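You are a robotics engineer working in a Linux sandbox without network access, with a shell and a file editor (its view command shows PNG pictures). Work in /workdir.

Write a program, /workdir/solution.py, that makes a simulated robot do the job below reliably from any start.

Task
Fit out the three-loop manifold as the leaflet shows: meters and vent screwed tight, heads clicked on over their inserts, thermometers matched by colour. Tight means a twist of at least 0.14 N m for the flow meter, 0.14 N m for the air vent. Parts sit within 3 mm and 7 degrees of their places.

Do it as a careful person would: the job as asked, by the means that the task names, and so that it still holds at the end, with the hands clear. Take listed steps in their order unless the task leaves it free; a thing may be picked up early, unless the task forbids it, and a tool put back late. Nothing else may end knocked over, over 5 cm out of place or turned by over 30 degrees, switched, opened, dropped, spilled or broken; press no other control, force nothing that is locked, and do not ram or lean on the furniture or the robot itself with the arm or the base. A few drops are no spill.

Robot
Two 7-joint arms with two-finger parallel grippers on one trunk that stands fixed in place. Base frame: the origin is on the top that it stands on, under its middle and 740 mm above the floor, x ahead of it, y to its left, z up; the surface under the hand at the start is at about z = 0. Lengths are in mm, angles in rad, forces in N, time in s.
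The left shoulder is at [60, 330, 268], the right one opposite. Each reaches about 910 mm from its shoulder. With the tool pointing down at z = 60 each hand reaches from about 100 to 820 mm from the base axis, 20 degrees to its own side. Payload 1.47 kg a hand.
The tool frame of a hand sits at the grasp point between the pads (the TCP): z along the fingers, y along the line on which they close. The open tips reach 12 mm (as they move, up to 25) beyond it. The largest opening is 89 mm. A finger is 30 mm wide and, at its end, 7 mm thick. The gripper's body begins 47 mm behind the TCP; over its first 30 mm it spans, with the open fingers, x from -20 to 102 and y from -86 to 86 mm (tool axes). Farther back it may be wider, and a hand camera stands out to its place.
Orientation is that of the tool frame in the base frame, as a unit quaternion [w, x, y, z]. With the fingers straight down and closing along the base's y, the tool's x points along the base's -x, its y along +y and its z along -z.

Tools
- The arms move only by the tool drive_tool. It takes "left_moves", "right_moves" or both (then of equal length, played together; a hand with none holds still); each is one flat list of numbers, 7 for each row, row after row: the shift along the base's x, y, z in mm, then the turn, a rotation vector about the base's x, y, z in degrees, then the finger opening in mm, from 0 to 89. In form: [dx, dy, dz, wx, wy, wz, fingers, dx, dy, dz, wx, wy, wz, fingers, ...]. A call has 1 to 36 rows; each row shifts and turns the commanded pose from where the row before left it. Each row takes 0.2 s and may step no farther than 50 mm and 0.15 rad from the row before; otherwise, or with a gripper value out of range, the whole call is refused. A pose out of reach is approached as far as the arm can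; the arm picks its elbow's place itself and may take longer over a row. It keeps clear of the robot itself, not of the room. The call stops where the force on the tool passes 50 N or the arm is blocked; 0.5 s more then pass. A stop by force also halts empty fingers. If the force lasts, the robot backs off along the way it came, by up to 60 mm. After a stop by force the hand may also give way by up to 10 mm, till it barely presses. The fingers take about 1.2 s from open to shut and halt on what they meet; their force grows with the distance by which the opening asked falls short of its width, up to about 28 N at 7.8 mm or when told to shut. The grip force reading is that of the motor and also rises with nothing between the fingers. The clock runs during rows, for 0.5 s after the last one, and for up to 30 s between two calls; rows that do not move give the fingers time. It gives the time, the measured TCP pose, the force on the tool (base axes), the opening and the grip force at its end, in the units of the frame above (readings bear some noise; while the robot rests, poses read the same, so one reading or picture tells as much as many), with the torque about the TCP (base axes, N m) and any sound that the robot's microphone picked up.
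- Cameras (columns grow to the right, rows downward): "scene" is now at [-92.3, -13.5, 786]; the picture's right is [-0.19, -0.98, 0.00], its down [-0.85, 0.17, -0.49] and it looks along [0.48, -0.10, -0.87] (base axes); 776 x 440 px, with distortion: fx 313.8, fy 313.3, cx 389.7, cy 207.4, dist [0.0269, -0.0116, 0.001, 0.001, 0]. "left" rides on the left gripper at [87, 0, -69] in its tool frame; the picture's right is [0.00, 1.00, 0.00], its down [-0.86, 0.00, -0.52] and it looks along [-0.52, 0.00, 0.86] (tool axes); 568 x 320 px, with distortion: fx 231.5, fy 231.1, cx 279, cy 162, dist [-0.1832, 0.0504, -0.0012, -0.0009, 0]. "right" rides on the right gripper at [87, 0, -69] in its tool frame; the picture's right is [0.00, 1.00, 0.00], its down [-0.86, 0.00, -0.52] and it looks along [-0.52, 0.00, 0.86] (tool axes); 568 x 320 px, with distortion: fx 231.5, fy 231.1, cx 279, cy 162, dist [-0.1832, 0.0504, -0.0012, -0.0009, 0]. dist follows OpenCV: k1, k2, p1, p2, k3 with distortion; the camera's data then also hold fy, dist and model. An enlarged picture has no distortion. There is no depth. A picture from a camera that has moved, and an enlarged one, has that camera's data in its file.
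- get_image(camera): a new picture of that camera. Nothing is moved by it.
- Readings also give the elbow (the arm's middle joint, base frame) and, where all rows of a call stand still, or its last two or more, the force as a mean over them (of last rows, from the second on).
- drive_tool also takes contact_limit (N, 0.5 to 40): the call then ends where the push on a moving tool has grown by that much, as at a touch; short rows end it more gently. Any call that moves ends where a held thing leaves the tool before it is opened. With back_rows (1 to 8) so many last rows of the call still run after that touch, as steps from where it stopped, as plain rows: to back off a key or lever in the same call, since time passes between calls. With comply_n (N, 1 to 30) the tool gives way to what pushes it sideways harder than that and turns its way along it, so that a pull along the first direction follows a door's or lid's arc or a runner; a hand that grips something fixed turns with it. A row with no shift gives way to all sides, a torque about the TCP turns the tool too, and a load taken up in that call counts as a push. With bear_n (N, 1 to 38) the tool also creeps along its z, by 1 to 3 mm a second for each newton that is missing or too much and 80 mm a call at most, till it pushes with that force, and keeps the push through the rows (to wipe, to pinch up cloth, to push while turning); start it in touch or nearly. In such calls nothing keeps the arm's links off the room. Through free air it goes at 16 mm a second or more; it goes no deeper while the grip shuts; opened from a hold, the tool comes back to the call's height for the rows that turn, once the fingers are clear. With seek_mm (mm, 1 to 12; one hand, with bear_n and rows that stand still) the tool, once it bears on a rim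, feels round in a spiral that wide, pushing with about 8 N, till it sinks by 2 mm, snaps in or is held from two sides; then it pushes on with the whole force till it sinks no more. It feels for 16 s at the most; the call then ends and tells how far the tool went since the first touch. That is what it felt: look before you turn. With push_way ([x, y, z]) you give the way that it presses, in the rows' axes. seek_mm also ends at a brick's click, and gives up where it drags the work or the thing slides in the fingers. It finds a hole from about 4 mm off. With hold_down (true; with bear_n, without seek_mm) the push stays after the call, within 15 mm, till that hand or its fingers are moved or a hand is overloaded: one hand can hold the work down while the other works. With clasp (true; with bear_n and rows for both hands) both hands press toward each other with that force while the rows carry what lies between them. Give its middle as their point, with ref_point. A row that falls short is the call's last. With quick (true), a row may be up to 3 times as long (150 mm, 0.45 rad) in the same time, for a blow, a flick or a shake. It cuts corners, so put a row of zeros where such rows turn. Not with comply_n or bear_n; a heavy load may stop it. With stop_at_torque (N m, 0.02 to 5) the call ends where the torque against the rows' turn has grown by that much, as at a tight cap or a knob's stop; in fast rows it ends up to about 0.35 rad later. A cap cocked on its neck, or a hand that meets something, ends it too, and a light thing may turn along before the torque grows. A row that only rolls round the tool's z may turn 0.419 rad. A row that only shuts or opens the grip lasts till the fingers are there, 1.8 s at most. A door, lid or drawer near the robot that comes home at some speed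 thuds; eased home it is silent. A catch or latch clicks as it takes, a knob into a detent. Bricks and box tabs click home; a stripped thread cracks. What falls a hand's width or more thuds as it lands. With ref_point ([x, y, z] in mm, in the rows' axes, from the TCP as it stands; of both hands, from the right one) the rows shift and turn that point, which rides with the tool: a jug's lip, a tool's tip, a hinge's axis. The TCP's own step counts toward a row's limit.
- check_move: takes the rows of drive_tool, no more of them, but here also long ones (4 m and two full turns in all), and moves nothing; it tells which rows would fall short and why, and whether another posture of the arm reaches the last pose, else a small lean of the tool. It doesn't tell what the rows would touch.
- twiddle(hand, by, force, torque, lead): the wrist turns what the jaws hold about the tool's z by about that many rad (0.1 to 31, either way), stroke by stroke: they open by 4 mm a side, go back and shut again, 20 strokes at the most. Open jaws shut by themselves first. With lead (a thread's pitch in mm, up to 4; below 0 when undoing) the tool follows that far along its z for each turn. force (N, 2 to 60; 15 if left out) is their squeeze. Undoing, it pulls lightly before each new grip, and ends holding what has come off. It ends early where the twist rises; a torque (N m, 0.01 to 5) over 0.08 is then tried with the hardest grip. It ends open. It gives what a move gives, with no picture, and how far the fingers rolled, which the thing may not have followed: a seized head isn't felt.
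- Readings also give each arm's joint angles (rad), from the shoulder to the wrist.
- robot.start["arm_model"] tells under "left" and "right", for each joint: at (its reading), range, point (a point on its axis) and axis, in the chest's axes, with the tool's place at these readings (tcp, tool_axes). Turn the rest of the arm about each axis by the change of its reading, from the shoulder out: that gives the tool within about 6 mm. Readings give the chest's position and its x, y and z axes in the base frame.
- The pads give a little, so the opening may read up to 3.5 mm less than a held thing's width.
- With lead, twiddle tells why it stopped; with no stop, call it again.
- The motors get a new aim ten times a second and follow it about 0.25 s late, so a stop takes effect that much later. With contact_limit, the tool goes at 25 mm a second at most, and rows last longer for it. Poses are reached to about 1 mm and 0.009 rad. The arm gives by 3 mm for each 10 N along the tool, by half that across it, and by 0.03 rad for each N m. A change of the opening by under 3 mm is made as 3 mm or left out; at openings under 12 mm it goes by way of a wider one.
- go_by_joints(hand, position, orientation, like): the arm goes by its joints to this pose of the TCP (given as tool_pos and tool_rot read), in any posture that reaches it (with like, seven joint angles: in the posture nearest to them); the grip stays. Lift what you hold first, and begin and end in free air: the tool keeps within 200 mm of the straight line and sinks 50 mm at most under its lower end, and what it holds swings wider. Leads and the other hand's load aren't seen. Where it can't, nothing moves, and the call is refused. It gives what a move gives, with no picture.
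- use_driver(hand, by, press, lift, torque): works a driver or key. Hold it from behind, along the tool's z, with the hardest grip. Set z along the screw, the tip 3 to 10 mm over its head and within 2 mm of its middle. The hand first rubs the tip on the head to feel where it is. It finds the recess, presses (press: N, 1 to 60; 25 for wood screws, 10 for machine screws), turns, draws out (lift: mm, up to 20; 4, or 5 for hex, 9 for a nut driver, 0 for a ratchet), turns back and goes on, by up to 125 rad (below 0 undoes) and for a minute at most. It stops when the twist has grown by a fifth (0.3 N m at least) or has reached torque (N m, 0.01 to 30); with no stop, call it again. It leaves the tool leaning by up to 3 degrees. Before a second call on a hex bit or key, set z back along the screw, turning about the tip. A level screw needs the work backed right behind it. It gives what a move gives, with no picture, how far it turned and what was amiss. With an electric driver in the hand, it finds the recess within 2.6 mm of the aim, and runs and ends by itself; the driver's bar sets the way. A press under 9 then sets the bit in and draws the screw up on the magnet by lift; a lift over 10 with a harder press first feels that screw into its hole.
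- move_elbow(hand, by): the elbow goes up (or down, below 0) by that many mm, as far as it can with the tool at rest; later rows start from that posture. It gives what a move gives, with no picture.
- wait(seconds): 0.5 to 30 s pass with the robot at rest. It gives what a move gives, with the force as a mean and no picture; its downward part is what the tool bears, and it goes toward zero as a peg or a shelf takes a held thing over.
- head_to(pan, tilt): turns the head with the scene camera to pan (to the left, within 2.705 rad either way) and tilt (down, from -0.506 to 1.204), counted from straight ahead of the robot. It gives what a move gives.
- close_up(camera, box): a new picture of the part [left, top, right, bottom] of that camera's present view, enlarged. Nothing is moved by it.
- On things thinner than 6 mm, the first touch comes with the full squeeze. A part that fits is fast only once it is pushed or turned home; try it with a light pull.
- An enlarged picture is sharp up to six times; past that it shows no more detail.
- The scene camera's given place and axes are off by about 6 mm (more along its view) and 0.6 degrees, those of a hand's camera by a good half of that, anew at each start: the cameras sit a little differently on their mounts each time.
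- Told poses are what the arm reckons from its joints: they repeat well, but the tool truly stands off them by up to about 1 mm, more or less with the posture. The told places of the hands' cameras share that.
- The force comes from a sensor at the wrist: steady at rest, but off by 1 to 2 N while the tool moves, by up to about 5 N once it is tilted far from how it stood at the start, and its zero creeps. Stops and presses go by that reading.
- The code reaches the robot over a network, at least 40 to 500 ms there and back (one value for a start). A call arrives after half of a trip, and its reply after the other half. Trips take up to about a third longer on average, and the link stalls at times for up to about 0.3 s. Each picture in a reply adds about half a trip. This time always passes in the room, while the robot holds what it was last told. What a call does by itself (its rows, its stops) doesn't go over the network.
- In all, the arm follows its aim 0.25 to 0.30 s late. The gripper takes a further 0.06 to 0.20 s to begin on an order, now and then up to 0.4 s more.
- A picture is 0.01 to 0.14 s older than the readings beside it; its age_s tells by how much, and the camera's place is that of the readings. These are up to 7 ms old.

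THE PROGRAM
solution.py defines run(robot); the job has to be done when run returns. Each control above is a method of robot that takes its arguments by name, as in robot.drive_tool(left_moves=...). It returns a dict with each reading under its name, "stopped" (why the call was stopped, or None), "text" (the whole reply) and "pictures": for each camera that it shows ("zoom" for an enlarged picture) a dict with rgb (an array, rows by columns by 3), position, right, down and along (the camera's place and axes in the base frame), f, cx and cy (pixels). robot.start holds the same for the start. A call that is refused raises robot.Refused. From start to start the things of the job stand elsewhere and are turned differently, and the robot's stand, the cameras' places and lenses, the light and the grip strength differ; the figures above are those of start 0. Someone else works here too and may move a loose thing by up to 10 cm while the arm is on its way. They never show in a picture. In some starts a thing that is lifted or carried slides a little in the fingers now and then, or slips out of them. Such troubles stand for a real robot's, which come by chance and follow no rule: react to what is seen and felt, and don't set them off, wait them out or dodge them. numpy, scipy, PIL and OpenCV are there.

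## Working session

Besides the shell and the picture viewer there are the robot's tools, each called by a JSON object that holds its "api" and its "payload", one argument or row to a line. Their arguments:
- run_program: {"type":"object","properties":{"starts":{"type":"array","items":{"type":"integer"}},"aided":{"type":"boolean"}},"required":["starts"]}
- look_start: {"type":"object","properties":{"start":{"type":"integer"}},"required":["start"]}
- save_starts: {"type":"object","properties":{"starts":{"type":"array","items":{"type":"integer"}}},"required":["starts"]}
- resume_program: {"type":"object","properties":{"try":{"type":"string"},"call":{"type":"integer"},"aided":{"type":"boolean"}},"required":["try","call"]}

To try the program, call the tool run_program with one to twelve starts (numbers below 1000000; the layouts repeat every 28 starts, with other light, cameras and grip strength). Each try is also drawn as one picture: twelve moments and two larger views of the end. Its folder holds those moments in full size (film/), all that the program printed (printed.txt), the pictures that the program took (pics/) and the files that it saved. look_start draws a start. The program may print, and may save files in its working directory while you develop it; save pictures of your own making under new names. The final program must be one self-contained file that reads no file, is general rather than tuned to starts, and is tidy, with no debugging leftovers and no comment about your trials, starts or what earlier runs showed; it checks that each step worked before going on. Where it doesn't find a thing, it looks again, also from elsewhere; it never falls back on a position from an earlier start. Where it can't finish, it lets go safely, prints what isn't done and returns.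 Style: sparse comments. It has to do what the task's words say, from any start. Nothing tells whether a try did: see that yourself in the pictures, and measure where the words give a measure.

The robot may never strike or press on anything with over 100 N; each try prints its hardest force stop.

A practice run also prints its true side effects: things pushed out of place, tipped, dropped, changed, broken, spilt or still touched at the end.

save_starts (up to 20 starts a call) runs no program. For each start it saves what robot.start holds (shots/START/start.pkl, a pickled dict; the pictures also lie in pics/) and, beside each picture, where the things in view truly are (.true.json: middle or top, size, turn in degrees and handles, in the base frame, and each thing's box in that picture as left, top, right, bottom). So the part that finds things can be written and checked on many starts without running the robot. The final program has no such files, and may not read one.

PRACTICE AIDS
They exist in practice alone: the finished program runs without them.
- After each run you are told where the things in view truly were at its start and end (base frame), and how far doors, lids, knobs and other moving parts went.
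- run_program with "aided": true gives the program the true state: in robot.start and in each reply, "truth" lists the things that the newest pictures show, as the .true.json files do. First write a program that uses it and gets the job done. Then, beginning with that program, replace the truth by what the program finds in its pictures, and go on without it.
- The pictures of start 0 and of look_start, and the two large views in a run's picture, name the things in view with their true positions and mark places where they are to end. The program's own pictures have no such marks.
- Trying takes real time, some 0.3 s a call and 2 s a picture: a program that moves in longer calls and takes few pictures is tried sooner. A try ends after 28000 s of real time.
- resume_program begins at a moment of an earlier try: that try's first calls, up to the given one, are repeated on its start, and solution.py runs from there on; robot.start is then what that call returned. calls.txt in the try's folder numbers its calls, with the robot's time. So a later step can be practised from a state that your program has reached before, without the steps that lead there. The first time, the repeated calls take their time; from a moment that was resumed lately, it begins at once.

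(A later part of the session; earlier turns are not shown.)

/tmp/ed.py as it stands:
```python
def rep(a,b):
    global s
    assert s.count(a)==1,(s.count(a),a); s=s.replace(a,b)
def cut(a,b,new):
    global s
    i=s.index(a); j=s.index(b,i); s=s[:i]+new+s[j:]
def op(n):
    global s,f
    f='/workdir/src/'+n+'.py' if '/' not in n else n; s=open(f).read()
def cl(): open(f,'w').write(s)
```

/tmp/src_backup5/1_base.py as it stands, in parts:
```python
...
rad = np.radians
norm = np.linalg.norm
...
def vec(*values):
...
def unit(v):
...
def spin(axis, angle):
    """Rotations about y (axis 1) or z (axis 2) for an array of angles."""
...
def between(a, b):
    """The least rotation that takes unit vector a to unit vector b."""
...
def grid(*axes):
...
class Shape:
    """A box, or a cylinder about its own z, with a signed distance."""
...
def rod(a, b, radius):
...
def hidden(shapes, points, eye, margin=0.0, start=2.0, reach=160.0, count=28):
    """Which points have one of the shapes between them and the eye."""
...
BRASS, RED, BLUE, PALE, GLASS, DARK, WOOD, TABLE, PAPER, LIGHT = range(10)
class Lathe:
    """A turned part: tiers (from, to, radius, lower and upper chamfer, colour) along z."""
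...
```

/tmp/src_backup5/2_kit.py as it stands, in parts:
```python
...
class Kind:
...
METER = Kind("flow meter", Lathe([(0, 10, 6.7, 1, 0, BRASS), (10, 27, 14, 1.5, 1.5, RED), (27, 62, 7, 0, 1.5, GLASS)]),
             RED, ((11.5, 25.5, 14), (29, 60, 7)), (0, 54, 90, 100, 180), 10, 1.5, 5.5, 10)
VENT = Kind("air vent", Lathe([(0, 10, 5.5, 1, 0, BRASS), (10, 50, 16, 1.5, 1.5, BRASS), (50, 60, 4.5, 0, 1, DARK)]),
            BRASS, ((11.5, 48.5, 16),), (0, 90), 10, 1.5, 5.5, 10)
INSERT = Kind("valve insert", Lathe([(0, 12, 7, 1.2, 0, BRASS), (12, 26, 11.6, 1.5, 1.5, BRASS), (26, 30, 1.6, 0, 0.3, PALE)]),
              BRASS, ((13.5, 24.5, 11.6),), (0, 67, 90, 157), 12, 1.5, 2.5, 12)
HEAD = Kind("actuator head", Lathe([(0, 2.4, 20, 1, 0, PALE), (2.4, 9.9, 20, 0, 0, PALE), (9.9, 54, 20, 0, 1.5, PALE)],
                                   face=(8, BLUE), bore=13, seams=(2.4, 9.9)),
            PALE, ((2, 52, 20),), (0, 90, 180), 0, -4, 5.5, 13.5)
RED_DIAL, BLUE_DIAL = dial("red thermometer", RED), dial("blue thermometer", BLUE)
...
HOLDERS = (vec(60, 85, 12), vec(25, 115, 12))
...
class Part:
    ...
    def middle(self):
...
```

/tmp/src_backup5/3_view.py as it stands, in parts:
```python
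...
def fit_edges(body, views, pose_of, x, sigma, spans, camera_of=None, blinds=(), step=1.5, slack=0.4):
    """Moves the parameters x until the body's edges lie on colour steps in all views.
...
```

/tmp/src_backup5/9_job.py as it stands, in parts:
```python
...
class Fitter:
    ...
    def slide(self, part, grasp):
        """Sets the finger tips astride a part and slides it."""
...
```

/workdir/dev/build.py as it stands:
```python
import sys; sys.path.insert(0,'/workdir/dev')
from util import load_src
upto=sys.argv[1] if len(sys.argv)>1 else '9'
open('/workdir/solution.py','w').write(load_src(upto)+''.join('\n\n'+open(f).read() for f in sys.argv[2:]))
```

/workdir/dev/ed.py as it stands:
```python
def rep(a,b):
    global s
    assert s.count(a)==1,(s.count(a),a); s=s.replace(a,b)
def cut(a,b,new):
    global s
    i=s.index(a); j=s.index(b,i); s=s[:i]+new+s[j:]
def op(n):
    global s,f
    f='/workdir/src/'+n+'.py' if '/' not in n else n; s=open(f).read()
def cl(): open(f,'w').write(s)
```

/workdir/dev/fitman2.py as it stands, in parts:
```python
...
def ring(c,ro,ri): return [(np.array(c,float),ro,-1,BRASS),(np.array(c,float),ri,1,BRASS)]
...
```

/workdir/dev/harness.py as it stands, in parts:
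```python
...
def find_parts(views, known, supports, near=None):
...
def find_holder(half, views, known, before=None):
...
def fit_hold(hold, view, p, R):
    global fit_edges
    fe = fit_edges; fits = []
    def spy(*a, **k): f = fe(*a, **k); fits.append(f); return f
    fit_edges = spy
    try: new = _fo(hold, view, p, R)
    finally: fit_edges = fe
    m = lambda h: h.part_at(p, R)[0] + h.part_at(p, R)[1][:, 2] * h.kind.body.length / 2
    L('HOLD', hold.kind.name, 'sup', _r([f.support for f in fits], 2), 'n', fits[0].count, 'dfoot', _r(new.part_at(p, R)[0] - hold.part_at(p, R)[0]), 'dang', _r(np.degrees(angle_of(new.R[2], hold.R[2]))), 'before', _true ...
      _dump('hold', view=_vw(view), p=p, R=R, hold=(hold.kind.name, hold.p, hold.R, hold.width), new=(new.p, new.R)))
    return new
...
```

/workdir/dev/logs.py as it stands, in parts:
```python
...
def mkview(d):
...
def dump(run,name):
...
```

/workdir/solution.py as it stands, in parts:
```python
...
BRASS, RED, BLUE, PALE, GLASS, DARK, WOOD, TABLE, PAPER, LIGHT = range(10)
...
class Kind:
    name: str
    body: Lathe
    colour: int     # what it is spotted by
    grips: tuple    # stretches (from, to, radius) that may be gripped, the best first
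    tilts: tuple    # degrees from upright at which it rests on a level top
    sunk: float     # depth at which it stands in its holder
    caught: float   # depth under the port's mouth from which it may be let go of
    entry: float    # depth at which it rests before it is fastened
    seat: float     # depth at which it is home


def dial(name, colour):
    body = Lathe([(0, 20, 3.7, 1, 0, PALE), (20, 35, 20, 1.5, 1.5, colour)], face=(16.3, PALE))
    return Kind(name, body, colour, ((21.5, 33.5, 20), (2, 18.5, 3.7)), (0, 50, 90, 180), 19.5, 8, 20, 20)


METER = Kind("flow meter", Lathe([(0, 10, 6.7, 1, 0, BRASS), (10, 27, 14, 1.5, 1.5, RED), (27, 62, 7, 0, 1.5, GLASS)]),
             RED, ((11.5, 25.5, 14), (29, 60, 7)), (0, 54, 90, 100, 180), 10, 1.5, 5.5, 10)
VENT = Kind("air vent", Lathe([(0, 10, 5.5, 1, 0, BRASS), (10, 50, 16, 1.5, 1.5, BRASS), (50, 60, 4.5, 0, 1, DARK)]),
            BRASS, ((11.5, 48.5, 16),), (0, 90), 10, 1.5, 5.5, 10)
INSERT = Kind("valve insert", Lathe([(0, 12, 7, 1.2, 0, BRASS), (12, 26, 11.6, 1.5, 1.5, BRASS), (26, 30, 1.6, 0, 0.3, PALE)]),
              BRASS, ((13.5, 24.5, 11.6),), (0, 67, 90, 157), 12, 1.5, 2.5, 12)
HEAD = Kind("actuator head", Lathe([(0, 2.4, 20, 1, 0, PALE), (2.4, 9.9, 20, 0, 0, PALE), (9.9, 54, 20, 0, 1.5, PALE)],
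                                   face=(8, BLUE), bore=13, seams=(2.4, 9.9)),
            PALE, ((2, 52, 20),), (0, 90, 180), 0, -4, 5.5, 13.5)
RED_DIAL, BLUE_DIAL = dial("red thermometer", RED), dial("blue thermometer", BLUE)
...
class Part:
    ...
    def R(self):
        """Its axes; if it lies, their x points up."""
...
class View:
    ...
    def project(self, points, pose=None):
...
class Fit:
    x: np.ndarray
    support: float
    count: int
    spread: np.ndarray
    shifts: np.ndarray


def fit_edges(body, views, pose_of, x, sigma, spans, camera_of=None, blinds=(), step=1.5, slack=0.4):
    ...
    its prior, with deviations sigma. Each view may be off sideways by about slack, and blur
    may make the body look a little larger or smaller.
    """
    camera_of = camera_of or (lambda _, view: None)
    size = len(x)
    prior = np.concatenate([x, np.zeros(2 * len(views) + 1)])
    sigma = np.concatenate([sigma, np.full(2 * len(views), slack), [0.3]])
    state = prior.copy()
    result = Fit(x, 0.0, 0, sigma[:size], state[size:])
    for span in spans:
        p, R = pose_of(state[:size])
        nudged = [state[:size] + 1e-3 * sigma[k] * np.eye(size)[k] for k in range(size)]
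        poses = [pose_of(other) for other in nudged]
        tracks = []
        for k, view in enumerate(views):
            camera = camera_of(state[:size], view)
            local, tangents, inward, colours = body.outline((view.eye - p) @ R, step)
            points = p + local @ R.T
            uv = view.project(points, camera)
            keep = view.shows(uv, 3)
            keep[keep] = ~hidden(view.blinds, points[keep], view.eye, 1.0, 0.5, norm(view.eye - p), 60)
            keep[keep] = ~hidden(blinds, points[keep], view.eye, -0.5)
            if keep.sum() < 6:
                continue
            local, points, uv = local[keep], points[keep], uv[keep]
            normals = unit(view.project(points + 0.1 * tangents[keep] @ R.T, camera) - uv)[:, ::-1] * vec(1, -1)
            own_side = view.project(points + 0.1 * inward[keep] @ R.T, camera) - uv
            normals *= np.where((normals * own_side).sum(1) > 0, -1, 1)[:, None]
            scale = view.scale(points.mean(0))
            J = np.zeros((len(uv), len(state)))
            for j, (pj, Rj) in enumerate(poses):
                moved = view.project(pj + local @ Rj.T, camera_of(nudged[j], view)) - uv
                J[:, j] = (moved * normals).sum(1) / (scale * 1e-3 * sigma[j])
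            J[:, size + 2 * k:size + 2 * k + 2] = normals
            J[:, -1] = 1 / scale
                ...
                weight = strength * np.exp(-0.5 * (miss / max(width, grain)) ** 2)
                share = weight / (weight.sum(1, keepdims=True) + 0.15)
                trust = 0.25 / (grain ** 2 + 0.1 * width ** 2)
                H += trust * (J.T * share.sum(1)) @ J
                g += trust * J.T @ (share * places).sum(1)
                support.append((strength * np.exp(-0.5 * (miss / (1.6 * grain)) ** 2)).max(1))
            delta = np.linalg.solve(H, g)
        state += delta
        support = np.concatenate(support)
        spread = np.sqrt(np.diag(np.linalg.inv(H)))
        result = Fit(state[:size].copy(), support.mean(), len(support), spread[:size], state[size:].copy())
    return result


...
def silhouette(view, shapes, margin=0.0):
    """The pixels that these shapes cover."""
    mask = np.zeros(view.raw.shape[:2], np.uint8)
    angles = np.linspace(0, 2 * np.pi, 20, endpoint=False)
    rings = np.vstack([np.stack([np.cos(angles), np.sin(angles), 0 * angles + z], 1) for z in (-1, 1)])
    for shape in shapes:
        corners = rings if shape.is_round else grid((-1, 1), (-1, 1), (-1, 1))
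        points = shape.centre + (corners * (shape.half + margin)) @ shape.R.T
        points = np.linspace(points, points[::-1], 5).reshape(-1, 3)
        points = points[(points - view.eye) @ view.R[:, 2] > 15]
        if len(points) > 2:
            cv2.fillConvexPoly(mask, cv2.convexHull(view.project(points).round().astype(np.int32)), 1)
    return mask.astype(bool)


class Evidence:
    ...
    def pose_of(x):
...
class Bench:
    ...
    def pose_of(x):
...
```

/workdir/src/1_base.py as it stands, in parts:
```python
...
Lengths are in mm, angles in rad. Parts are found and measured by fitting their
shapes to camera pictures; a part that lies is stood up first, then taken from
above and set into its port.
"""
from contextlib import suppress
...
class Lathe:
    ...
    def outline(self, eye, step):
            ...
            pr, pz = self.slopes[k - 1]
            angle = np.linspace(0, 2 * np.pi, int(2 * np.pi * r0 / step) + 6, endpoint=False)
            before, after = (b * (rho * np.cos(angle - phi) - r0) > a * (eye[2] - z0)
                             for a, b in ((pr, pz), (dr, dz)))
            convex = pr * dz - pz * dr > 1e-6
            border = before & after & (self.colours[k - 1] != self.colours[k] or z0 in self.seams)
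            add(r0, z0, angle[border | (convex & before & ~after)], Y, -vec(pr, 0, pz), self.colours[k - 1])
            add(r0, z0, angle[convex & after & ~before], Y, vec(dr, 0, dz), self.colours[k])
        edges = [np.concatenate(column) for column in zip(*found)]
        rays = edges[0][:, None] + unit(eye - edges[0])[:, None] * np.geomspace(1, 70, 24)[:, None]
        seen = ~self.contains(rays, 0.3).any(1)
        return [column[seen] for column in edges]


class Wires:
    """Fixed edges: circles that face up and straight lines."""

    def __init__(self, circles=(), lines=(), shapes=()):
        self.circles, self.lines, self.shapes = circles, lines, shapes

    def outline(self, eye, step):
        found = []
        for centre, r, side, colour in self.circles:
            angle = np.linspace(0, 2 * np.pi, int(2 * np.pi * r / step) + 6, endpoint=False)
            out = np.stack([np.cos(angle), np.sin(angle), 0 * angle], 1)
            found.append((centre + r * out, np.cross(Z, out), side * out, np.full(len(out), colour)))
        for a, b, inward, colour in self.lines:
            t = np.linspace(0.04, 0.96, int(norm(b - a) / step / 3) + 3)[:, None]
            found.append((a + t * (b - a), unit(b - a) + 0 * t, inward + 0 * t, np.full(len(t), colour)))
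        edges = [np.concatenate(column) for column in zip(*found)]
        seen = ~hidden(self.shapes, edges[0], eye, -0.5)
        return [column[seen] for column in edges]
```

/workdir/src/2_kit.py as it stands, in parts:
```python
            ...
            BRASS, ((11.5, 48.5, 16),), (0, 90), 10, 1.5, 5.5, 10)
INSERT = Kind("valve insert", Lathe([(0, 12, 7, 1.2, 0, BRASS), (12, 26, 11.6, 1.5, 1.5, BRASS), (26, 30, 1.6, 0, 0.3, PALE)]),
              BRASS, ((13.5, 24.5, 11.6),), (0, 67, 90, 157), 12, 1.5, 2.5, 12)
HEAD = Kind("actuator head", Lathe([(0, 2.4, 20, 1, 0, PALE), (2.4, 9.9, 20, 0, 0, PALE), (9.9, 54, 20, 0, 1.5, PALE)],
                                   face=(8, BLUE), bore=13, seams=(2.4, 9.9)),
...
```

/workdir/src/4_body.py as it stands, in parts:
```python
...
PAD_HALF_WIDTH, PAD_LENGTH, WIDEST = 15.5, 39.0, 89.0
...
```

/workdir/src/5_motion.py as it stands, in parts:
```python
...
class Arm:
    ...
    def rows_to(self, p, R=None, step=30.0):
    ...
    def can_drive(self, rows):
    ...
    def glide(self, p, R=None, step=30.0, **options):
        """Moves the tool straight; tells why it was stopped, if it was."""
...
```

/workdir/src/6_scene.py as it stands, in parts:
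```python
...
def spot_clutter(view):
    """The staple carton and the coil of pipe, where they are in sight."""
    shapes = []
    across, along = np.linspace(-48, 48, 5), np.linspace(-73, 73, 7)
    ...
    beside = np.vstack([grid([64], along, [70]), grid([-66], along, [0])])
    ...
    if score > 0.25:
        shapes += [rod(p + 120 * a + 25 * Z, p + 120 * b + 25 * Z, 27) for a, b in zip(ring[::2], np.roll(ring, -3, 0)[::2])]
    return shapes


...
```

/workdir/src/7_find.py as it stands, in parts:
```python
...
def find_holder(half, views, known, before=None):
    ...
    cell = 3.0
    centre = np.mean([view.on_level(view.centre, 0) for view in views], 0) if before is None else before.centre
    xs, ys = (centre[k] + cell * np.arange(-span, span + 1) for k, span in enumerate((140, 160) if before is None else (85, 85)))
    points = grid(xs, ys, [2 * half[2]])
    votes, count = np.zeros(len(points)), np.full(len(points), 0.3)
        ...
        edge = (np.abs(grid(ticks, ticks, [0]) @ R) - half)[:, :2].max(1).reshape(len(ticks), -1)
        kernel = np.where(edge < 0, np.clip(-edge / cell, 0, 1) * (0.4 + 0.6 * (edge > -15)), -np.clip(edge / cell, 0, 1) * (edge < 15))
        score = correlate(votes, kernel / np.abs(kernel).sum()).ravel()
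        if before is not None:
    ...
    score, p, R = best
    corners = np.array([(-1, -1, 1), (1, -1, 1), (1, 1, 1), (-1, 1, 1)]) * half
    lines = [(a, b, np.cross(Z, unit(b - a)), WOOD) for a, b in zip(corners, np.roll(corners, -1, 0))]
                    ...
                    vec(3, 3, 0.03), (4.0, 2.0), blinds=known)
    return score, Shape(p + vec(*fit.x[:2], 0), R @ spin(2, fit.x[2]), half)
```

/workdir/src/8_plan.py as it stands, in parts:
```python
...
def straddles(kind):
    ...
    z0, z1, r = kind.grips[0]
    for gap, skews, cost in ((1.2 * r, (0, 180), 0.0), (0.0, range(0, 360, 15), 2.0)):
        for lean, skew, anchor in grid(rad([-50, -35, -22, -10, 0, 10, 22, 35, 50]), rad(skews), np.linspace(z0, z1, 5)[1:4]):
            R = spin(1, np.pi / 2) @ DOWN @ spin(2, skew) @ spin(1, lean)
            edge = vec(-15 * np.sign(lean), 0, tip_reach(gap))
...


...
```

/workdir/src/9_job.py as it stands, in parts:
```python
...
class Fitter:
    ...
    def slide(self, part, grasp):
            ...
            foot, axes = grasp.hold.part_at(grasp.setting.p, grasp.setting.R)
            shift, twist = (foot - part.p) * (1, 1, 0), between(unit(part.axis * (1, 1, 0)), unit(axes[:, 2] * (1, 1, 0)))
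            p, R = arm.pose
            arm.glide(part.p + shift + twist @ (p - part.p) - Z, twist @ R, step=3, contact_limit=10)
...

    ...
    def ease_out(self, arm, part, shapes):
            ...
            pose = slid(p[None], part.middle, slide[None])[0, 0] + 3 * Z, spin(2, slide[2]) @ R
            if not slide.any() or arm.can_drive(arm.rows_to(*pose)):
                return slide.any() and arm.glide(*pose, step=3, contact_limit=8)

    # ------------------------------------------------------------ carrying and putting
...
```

```bash
cd /workdir && cp -r src /tmp/src_backup6 && python3 - <<'E'
exec(open('dev/ed.py').read())
op('1_base')
rep('''shapes to camera pictures; a part that lies is stood up first, then taken from
above and set into its port.
''','''shapes to camera pictures. Each is gripped at such a slant that the hand can turn
it upright and set it into its port; then it is screwed or pressed home from above,
and the finger tips feel that it is seated.
''')
cl()
op('2_kit')
print(s[s.index('class Wires') if 'class Wires' in s else 0:][:100])
cl()
E
grep -n "class Wires\|^KINDS\|PAD_HALF_WIDTH" src/*.py; grep -n "KINDS\|PAD_HALF\|Wires" dev/*.py | cut -c1-120 | head -20
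```

```text
@dataclass(eq=False)
class Kind:
    name: str
    body: Lathe
    colour: int     # what it is sp
src/1_base.py:250:class Wires:
src/2_kit.py:31:KINDS = (METER, VENT, INSERT, HEAD, RED_DIAL, BLUE_DIAL)
src/4_body.py:12:PAD_HALF_WIDTH, PAD_LENGTH, WIDEST = 15.5, 39.0, 89.0
dev/data.py:30:NAMES={k.name:k for k in KINDS}
dev/fitman.py:14:    body=Wires([c for p in ports.values() for c in ring(p[:3],*p[3:])])
dev/fitman.py:24:            g=fit_edges(Wires([c]),vs,lambda y:(p0+R0@y[:3],R0@np.diag([y[3],y[3],1])),np.r_[p[:3],1.],
dev/fitman2.py:15:    body=Wires([c for p in ports.values() for c in ring(p[:3],*p[3:])])
dev/fitman2.py:25:            g=fit_edges(Wires([c]),vs,lambda y:(p0+R0@y[:3],R0@np.diag([y[3],y[3],1])),np.r_[p[:3],1.]
dev/fitman2.py:29:body=Wires([c for p in ports.values() for c in ring(p[:3],*p[3:])])
dev/logs.py:4:NAMES={k.name:k for k in KINDS}
dev/ringt.py:40:            items.append((Wires([(c+d,r,1,0) for r in p[3:]]),np.zeros(3),np.eye(3)))
```

```bash
cd /workdir && python3 - <<'E'
exec(open('dev/ed.py').read())
op('1_base')
cut('class Wires:','        edges = [np.concatenate(column) for column in zip(*found)]\n        seen = ~hidden(self.shapes','''class Rectangle:
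    """The level outline round the top of a box of one colour."""

    def __init__(self, half, colour):
        self.corners, self.colour = np.array([(-1, -1, 1), (1, -1, 1), (1, 1, 1), (-1, 1, 1)]) * half, colour

    def outline(self, eye, step):
        found = []
        for a, b in zip(self.corners, np.roll(self.corners, -1, 0)):
            t = np.linspace(0.04, 0.96, int(norm(b - a) / step / 3) + 3)[:, None]
            tangents = unit(b - a) + 0 * t
            found.append((a + t * (b - a), tangents, np.cross(Z, tangents), np.full(len(t), self.colour)))
''')
rep('''        edges = [np.concatenate(column) for column in zip(*found)]
        seen = ~hidden(self.shapes, edges[0], eye, -0.5)
        return [column[seen] for column in edges]
''','''        return [np.concatenate(column) for column in zip(*found)]
''')
cl()
op('2_kit')
rep('KINDS = (METER, VENT, INSERT, HEAD, RED_DIAL, BLUE_DIAL)\n','')
rep('''INSERT = Kind("valve insert", Lathe([(0, 12, 7, 1.2, 0, BRASS), (12, 26, 11.6, 1.5, 1.5, BRASS), (26, 30, 1.6, 0, 0.3, PALE)]),
''','''INSERT = Kind("valve insert",
              Lathe([(0, 12, 7, 1.2, 0, BRASS), (12, 26, 11.6, 1.5, 1.5, BRASS), (26, 30, 1.6, 0, 0.3, PALE)]),
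''')
cl()
op('4_body')
rep('PAD_HALF_WIDTH, PAD_LENGTH, WIDEST = 15.5, 39.0, 89.0','PAD_LENGTH, WIDEST = 39.0, 89.0')
cl()
op('6_scene')
rep('''        shapes += [rod(p + 120 * a + 25 * Z, p + 120 * b + 25 * Z, 27) for a, b in zip(ring[::2], np.roll(ring, -3, 0)[::2])]
''','''        pipe = p + 120 * ring + 25 * Z
        shapes += [rod(a, b, 27) for a, b in zip(pipe[::2], np.roll(pipe, -3, 0)[::2])]
''')
cl()
op('7_find')
rep('''    xs, ys = (centre[k] + cell * np.arange(-span, span + 1) for k, span in enumerate((140, 160) if before is None else (85, 85)))
''','''    spans = (140, 160) if before is None else (85, 85)
    xs, ys = (centre[k] + cell * np.arange(-span, span + 1) for k, span in enumerate(spans))
''')
rep('''        kernel = np.where(edge < 0, np.clip(-edge / cell, 0, 1) * (0.4 + 0.6 * (edge > -15)), -np.clip(edge / cell, 0, 1) * (edge < 15))
''','''        kernel = np.clip(-edge / cell, -1, 1) * (0.4 + 0.6 * (edge > -15)) * (edge < 15)
''')
cut('    corners = np.array([(-1, -1, 1), (1, -1, 1)','    return score, Shape','''    fit = fit_edges(Rectangle(half, WOOD), views, lambda x: (p + vec(*x[:2], 0), R @ spin(2, x[2])), np.zeros(3),
                    vec(3, 3, 0.03), (4.0, 2.0), blinds=known)
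''')
cl()
op('8_plan')
rep('''    for gap, skews, cost in ((1.2 * r, (0, 180), 0.0), (0.0, range(0, 360, 15), 2.0)):
        for lean, skew, anchor in grid(rad([-50, -35, -22, -10, 0, 10, 22, 35, 50]), rad(skews), np.linspace(z0, z1, 5)[1:4]):
''','''    leans, anchors = rad([-50, -35, -22, -10, 0, 10, 22, 35, 50]), np.linspace(z0, z1, 5)[1:4]
    for gap, skews, cost in ((1.2 * r, (0, 180), 0.0), (0.0, range(0, 360, 15), 2.0)):
        for lean, skew, anchor in grid(leans, rad(skews), anchors):
''')
cl()
op('9_job')
rep('''            shift, twist = (foot - part.p) * (1, 1, 0), between(unit(part.axis * (1, 1, 0)), unit(axes[:, 2] * (1, 1, 0)))
''','''            shift = (foot - part.p) * (1, 1, 0)
            twist = between(unit(part.axis * (1, 1, 0)), unit(axes[:, 2] * (1, 1, 0)))
''')
rep('''            if not slide.any() or arm.can_drive(arm.rows_to(*pose)):
                return slide.any() and arm.glide(*pose, step=3, contact_limit=8)
''','''            if not slide.any():
                break
            if arm.can_drive(arm.rows_to(*pose)):
                arm.glide(*pose, step=3, contact_limit=8)
                break
''')
cl()
E
grep -n "camera_of\|\.colour\b\|\.shifts\|\.spread\|\.sunk\|\.count\b" src/*.py | cut -c1-170
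sed -i 's/NAMES={k.name:k for k in KINDS}/KINDS=(METER, VENT, INSERT, HEAD, RED_DIAL, BLUE_DIAL); NAMES={k.name:k for k in KINDS}/' dev/logs.py dev/data.py
```

```text
src/1_base.py:254:        self.corners, self.colour = np.array([(-1, -1, 1), (1, -1, 1), (1, 1, 1), (-1, 1, 1)]) * half, colour
src/1_base.py:261:            found.append((a + t * (b - a), tangents, np.cross(Z, tangents), np.full(len(t), self.colour)))
src/3_view.py:145:def fit_edges(body, views, pose_of, x, sigma, spans, camera_of=None, blinds=(), step=1.5, slack=0.4):
src/3_view.py:148:    pose_of(x) places the body, camera_of(x, view) the cameras. The start of x is also
src/3_view.py:152:    camera_of = camera_of or (lambda _, view: None)
src/3_view.py:164:            camera = camera_of(state[:size], view)
src/3_view.py:180:                moved = view.project(pj + local @ Rj.T, camera_of(nudged[j], view)) - uv
src/7_find.py:74:    rests += [(0, top - kind.sunk) for top in tops if top > 20 and kind.sunk]
```

```bash
cd /workdir && python3 - <<'E'
exec(open('dev/ed.py').read())
op('3_view')
rep('''    support: float
    count: int
    spread: np.ndarray
    shifts: np.ndarray
''','''    support: float
''')
rep('spans, camera_of=None, blinds=()','spans, blinds=()')
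rep('''    pose_of(x) places the body, camera_of(x, view) the cameras. The start of x is also
    its prior, with deviations sigma. Each view may be off sideways by about slack, and blur
    may make the body look a little larger or smaller.
    """
    camera_of = camera_of or (lambda _, view: None)
''','''    pose_of(x) places the body. The start of x is also its prior, with deviations sigma. Each view
    may be off sideways by about slack, and blur may make the body look a little larger or smaller.
    """
''')
rep('Fit(x, 0.0, 0, sigma[:size], state[size:])','Fit(x, 0.0)')
rep('''        nudged = [state[:size] + 1e-3 * sigma[k] * np.eye(size)[k] for k in range(size)]
        poses = [pose_of(other) for other in nudged]
''','''        poses = [pose_of(state[:size] + 1e-3 * sigma[k] * np.eye(size)[k]) for k in range(size)]
''')
rep('''            camera = camera_of(state[:size], view)
''','')
rep('view.project(points, camera)','view.project(points)')
rep('tangents[keep] @ R.T, camera)','tangents[keep] @ R.T)')
rep('inward[keep] @ R.T, camera)','inward[keep] @ R.T)')
rep('Rj.T, camera_of(nudged[j], view))','Rj.T)')
rep('''        support = np.concatenate(support)
        spread = np.sqrt(np.diag(np.linalg.inv(H)))
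        result = Fit(state[:size].copy(), support.mean(), len(support), spread[:size], state[size:].copy())
''','''        result = Fit(state[:size].copy(), np.concatenate(support).mean())
''')
cl()
op('2_kit')
rep('    colour: int     # what it is spotted by\n','')
rep('Kind(name, body, colour, ((21.5','Kind(name, body, ((21.5')
rep('             RED, ((11.5, 25.5','             ((11.5, 25.5')
rep('            BRASS, ((11.5, 48.5','            ((11.5, 48.5')
rep('              BRASS, ((13.5','              ((13.5')
rep('            PALE, ((2, 52, 20),)','            ((2, 52, 20),)')
cl()
op('/workdir/dev/harness.py')
rep(" 'n', fits[0].count,","")
cl()
E
python3 dev/build.py 9 dev/harness.py && python3 -c "
import ast;ast.parse(open('/workdir/solution.py').read())" && cat dev/logs.py && ls runs/032_start5/dump | head -20
```

```text
import sys; sys.path.insert(0,'/workdir/dev')
from util import *
exec(load_src('9'))
KINDS=(METER, VENT, INSERT, HEAD, RED_DIAL, BLUE_DIAL); NAMES={k.name:k for k in KINDS}
def mkview(d):
    p,R=d['told']; v=View(dict(position=p,right=R[:,0],down=R[:,1],along=R[:,2],f=d['f'],cx=d['centre'][0],cy=d['centre'][1],rgb=cv2.imdecode(d['jpg'],1)),d['camera'],d['gain'],np.zeros(6),[Shape(*s) for s in d['blinds']])
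    v.eye,v.R,v.truth=d['eye'],d['R'],d['truth']; return v
def dump(run,name):
    return pickle.load(open(glob.glob(f'/workdir/runs/{run}/dump/{name}*.pkl')[0],'rb'))
def mkpart(t): return Part(NAMES[t[0]],*t[1:])
class FakeRobot:
    def __init__(s,state): s.start=state
def mkfitter(d):
    f=Fitter(FakeRobot(d['state'])); b=f.bench
    b.manifold,b.clutter,b.holders=([Shape(*s) for s in d[k]] for k in ('manifold','clutter','holders'))
    b.parts=[mkpart(t) for t in d['parts']]; b.overview=mkview(d['overview'])
    b.ports=[Port(NAMES[n],m,p and mkpart(p),done) for n,m,p,done in d['ports']]
    ys=[s.centre[1] for s in b.holders+b.manifold+TRUNK]+[p.middle[1] for p in b.parts]; b.span=d.get('span') or (min(ys)+40,max(ys)-40)
    return f,min(b.parts,key=lambda p:norm(p.p-d['part'][1]))
find_103_2.pkl
find_127_6.pkl
find_172_10.pkl
find_221_14.pkl
find_246_17.pkl
find_292_21.pkl
find_342_25.pkl
find_384_29.pkl
find_458_33.pkl
find_527_37.pkl
find_583_41.pkl
find_638_45.pkl
find_691_49.pkl
find_755_53.pkl
find_805_57.pkl
find_87_0.pkl
find_87_1.pkl
hold_113_5.pkl
hold_138_8.pkl
hold_144_9.pkl
```

```bash
cd /workdir && python3 - <<'E'
exec(open('dev/logs.py').read())
d=dump('032_start5','find_87_0')
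views=[mkview(v) for v in d['views']]
known=[Shape(*s) for s in d['known']]; sup=[Shape(*s) for s in d['supports']]
out=find_parts(views,known,sup,d['near'])
print([(p.kind.name,p.middle.round(),round(p.score,2)) for p in out]); print(len(d['out']))
for half in HOLDERS:
    s,h=find_holder(half,views,known); print(round(s,2),h.centre.round(1))
E
grep HOLDER runs/032_start5/log.txt | head -4
```

```text
[('red thermometer', array([239., 232.,  18.]), np.float64(0.8)), ('blue thermometer', array([103.,  30.,  17.]), np.float64(0.71)), ('valve insert', array([173.,  73.,  15.]), np.float64(0.54)), ('valve insert', array([323.,  33.,  14.]), np.float64(0.44)), ('valve insert', array([265.,  62.,  15.]), np.float64(0.63))]
5
0.78 [240.2 150.1  12. ]
0.36 [215.4 185.   12. ]
 146.4 #87 HOLDER [60.0, 85.0, 12.0] 0.78 [240.2, 150.1, 12.0] -90 err [0.2, 0.1, 0.0] Ttilt 0
 146.4 #87 HOLDER [60.0, 85.0, 12.0] 0.25 [243.5, -452.4, 12.0] 83 T?
 146.4 #87 HOLDER [25.0, 115.0, 12.0] 0.22 [252.4, -38.5, 12.0] -90 T?
 146.4 #87 HOLDER [25.0, 115.0, 12.0] 0.75 [269.3, -490.8, 12.0] 83 err [-0.7, 0.2, 0.0] Ttilt 0
```

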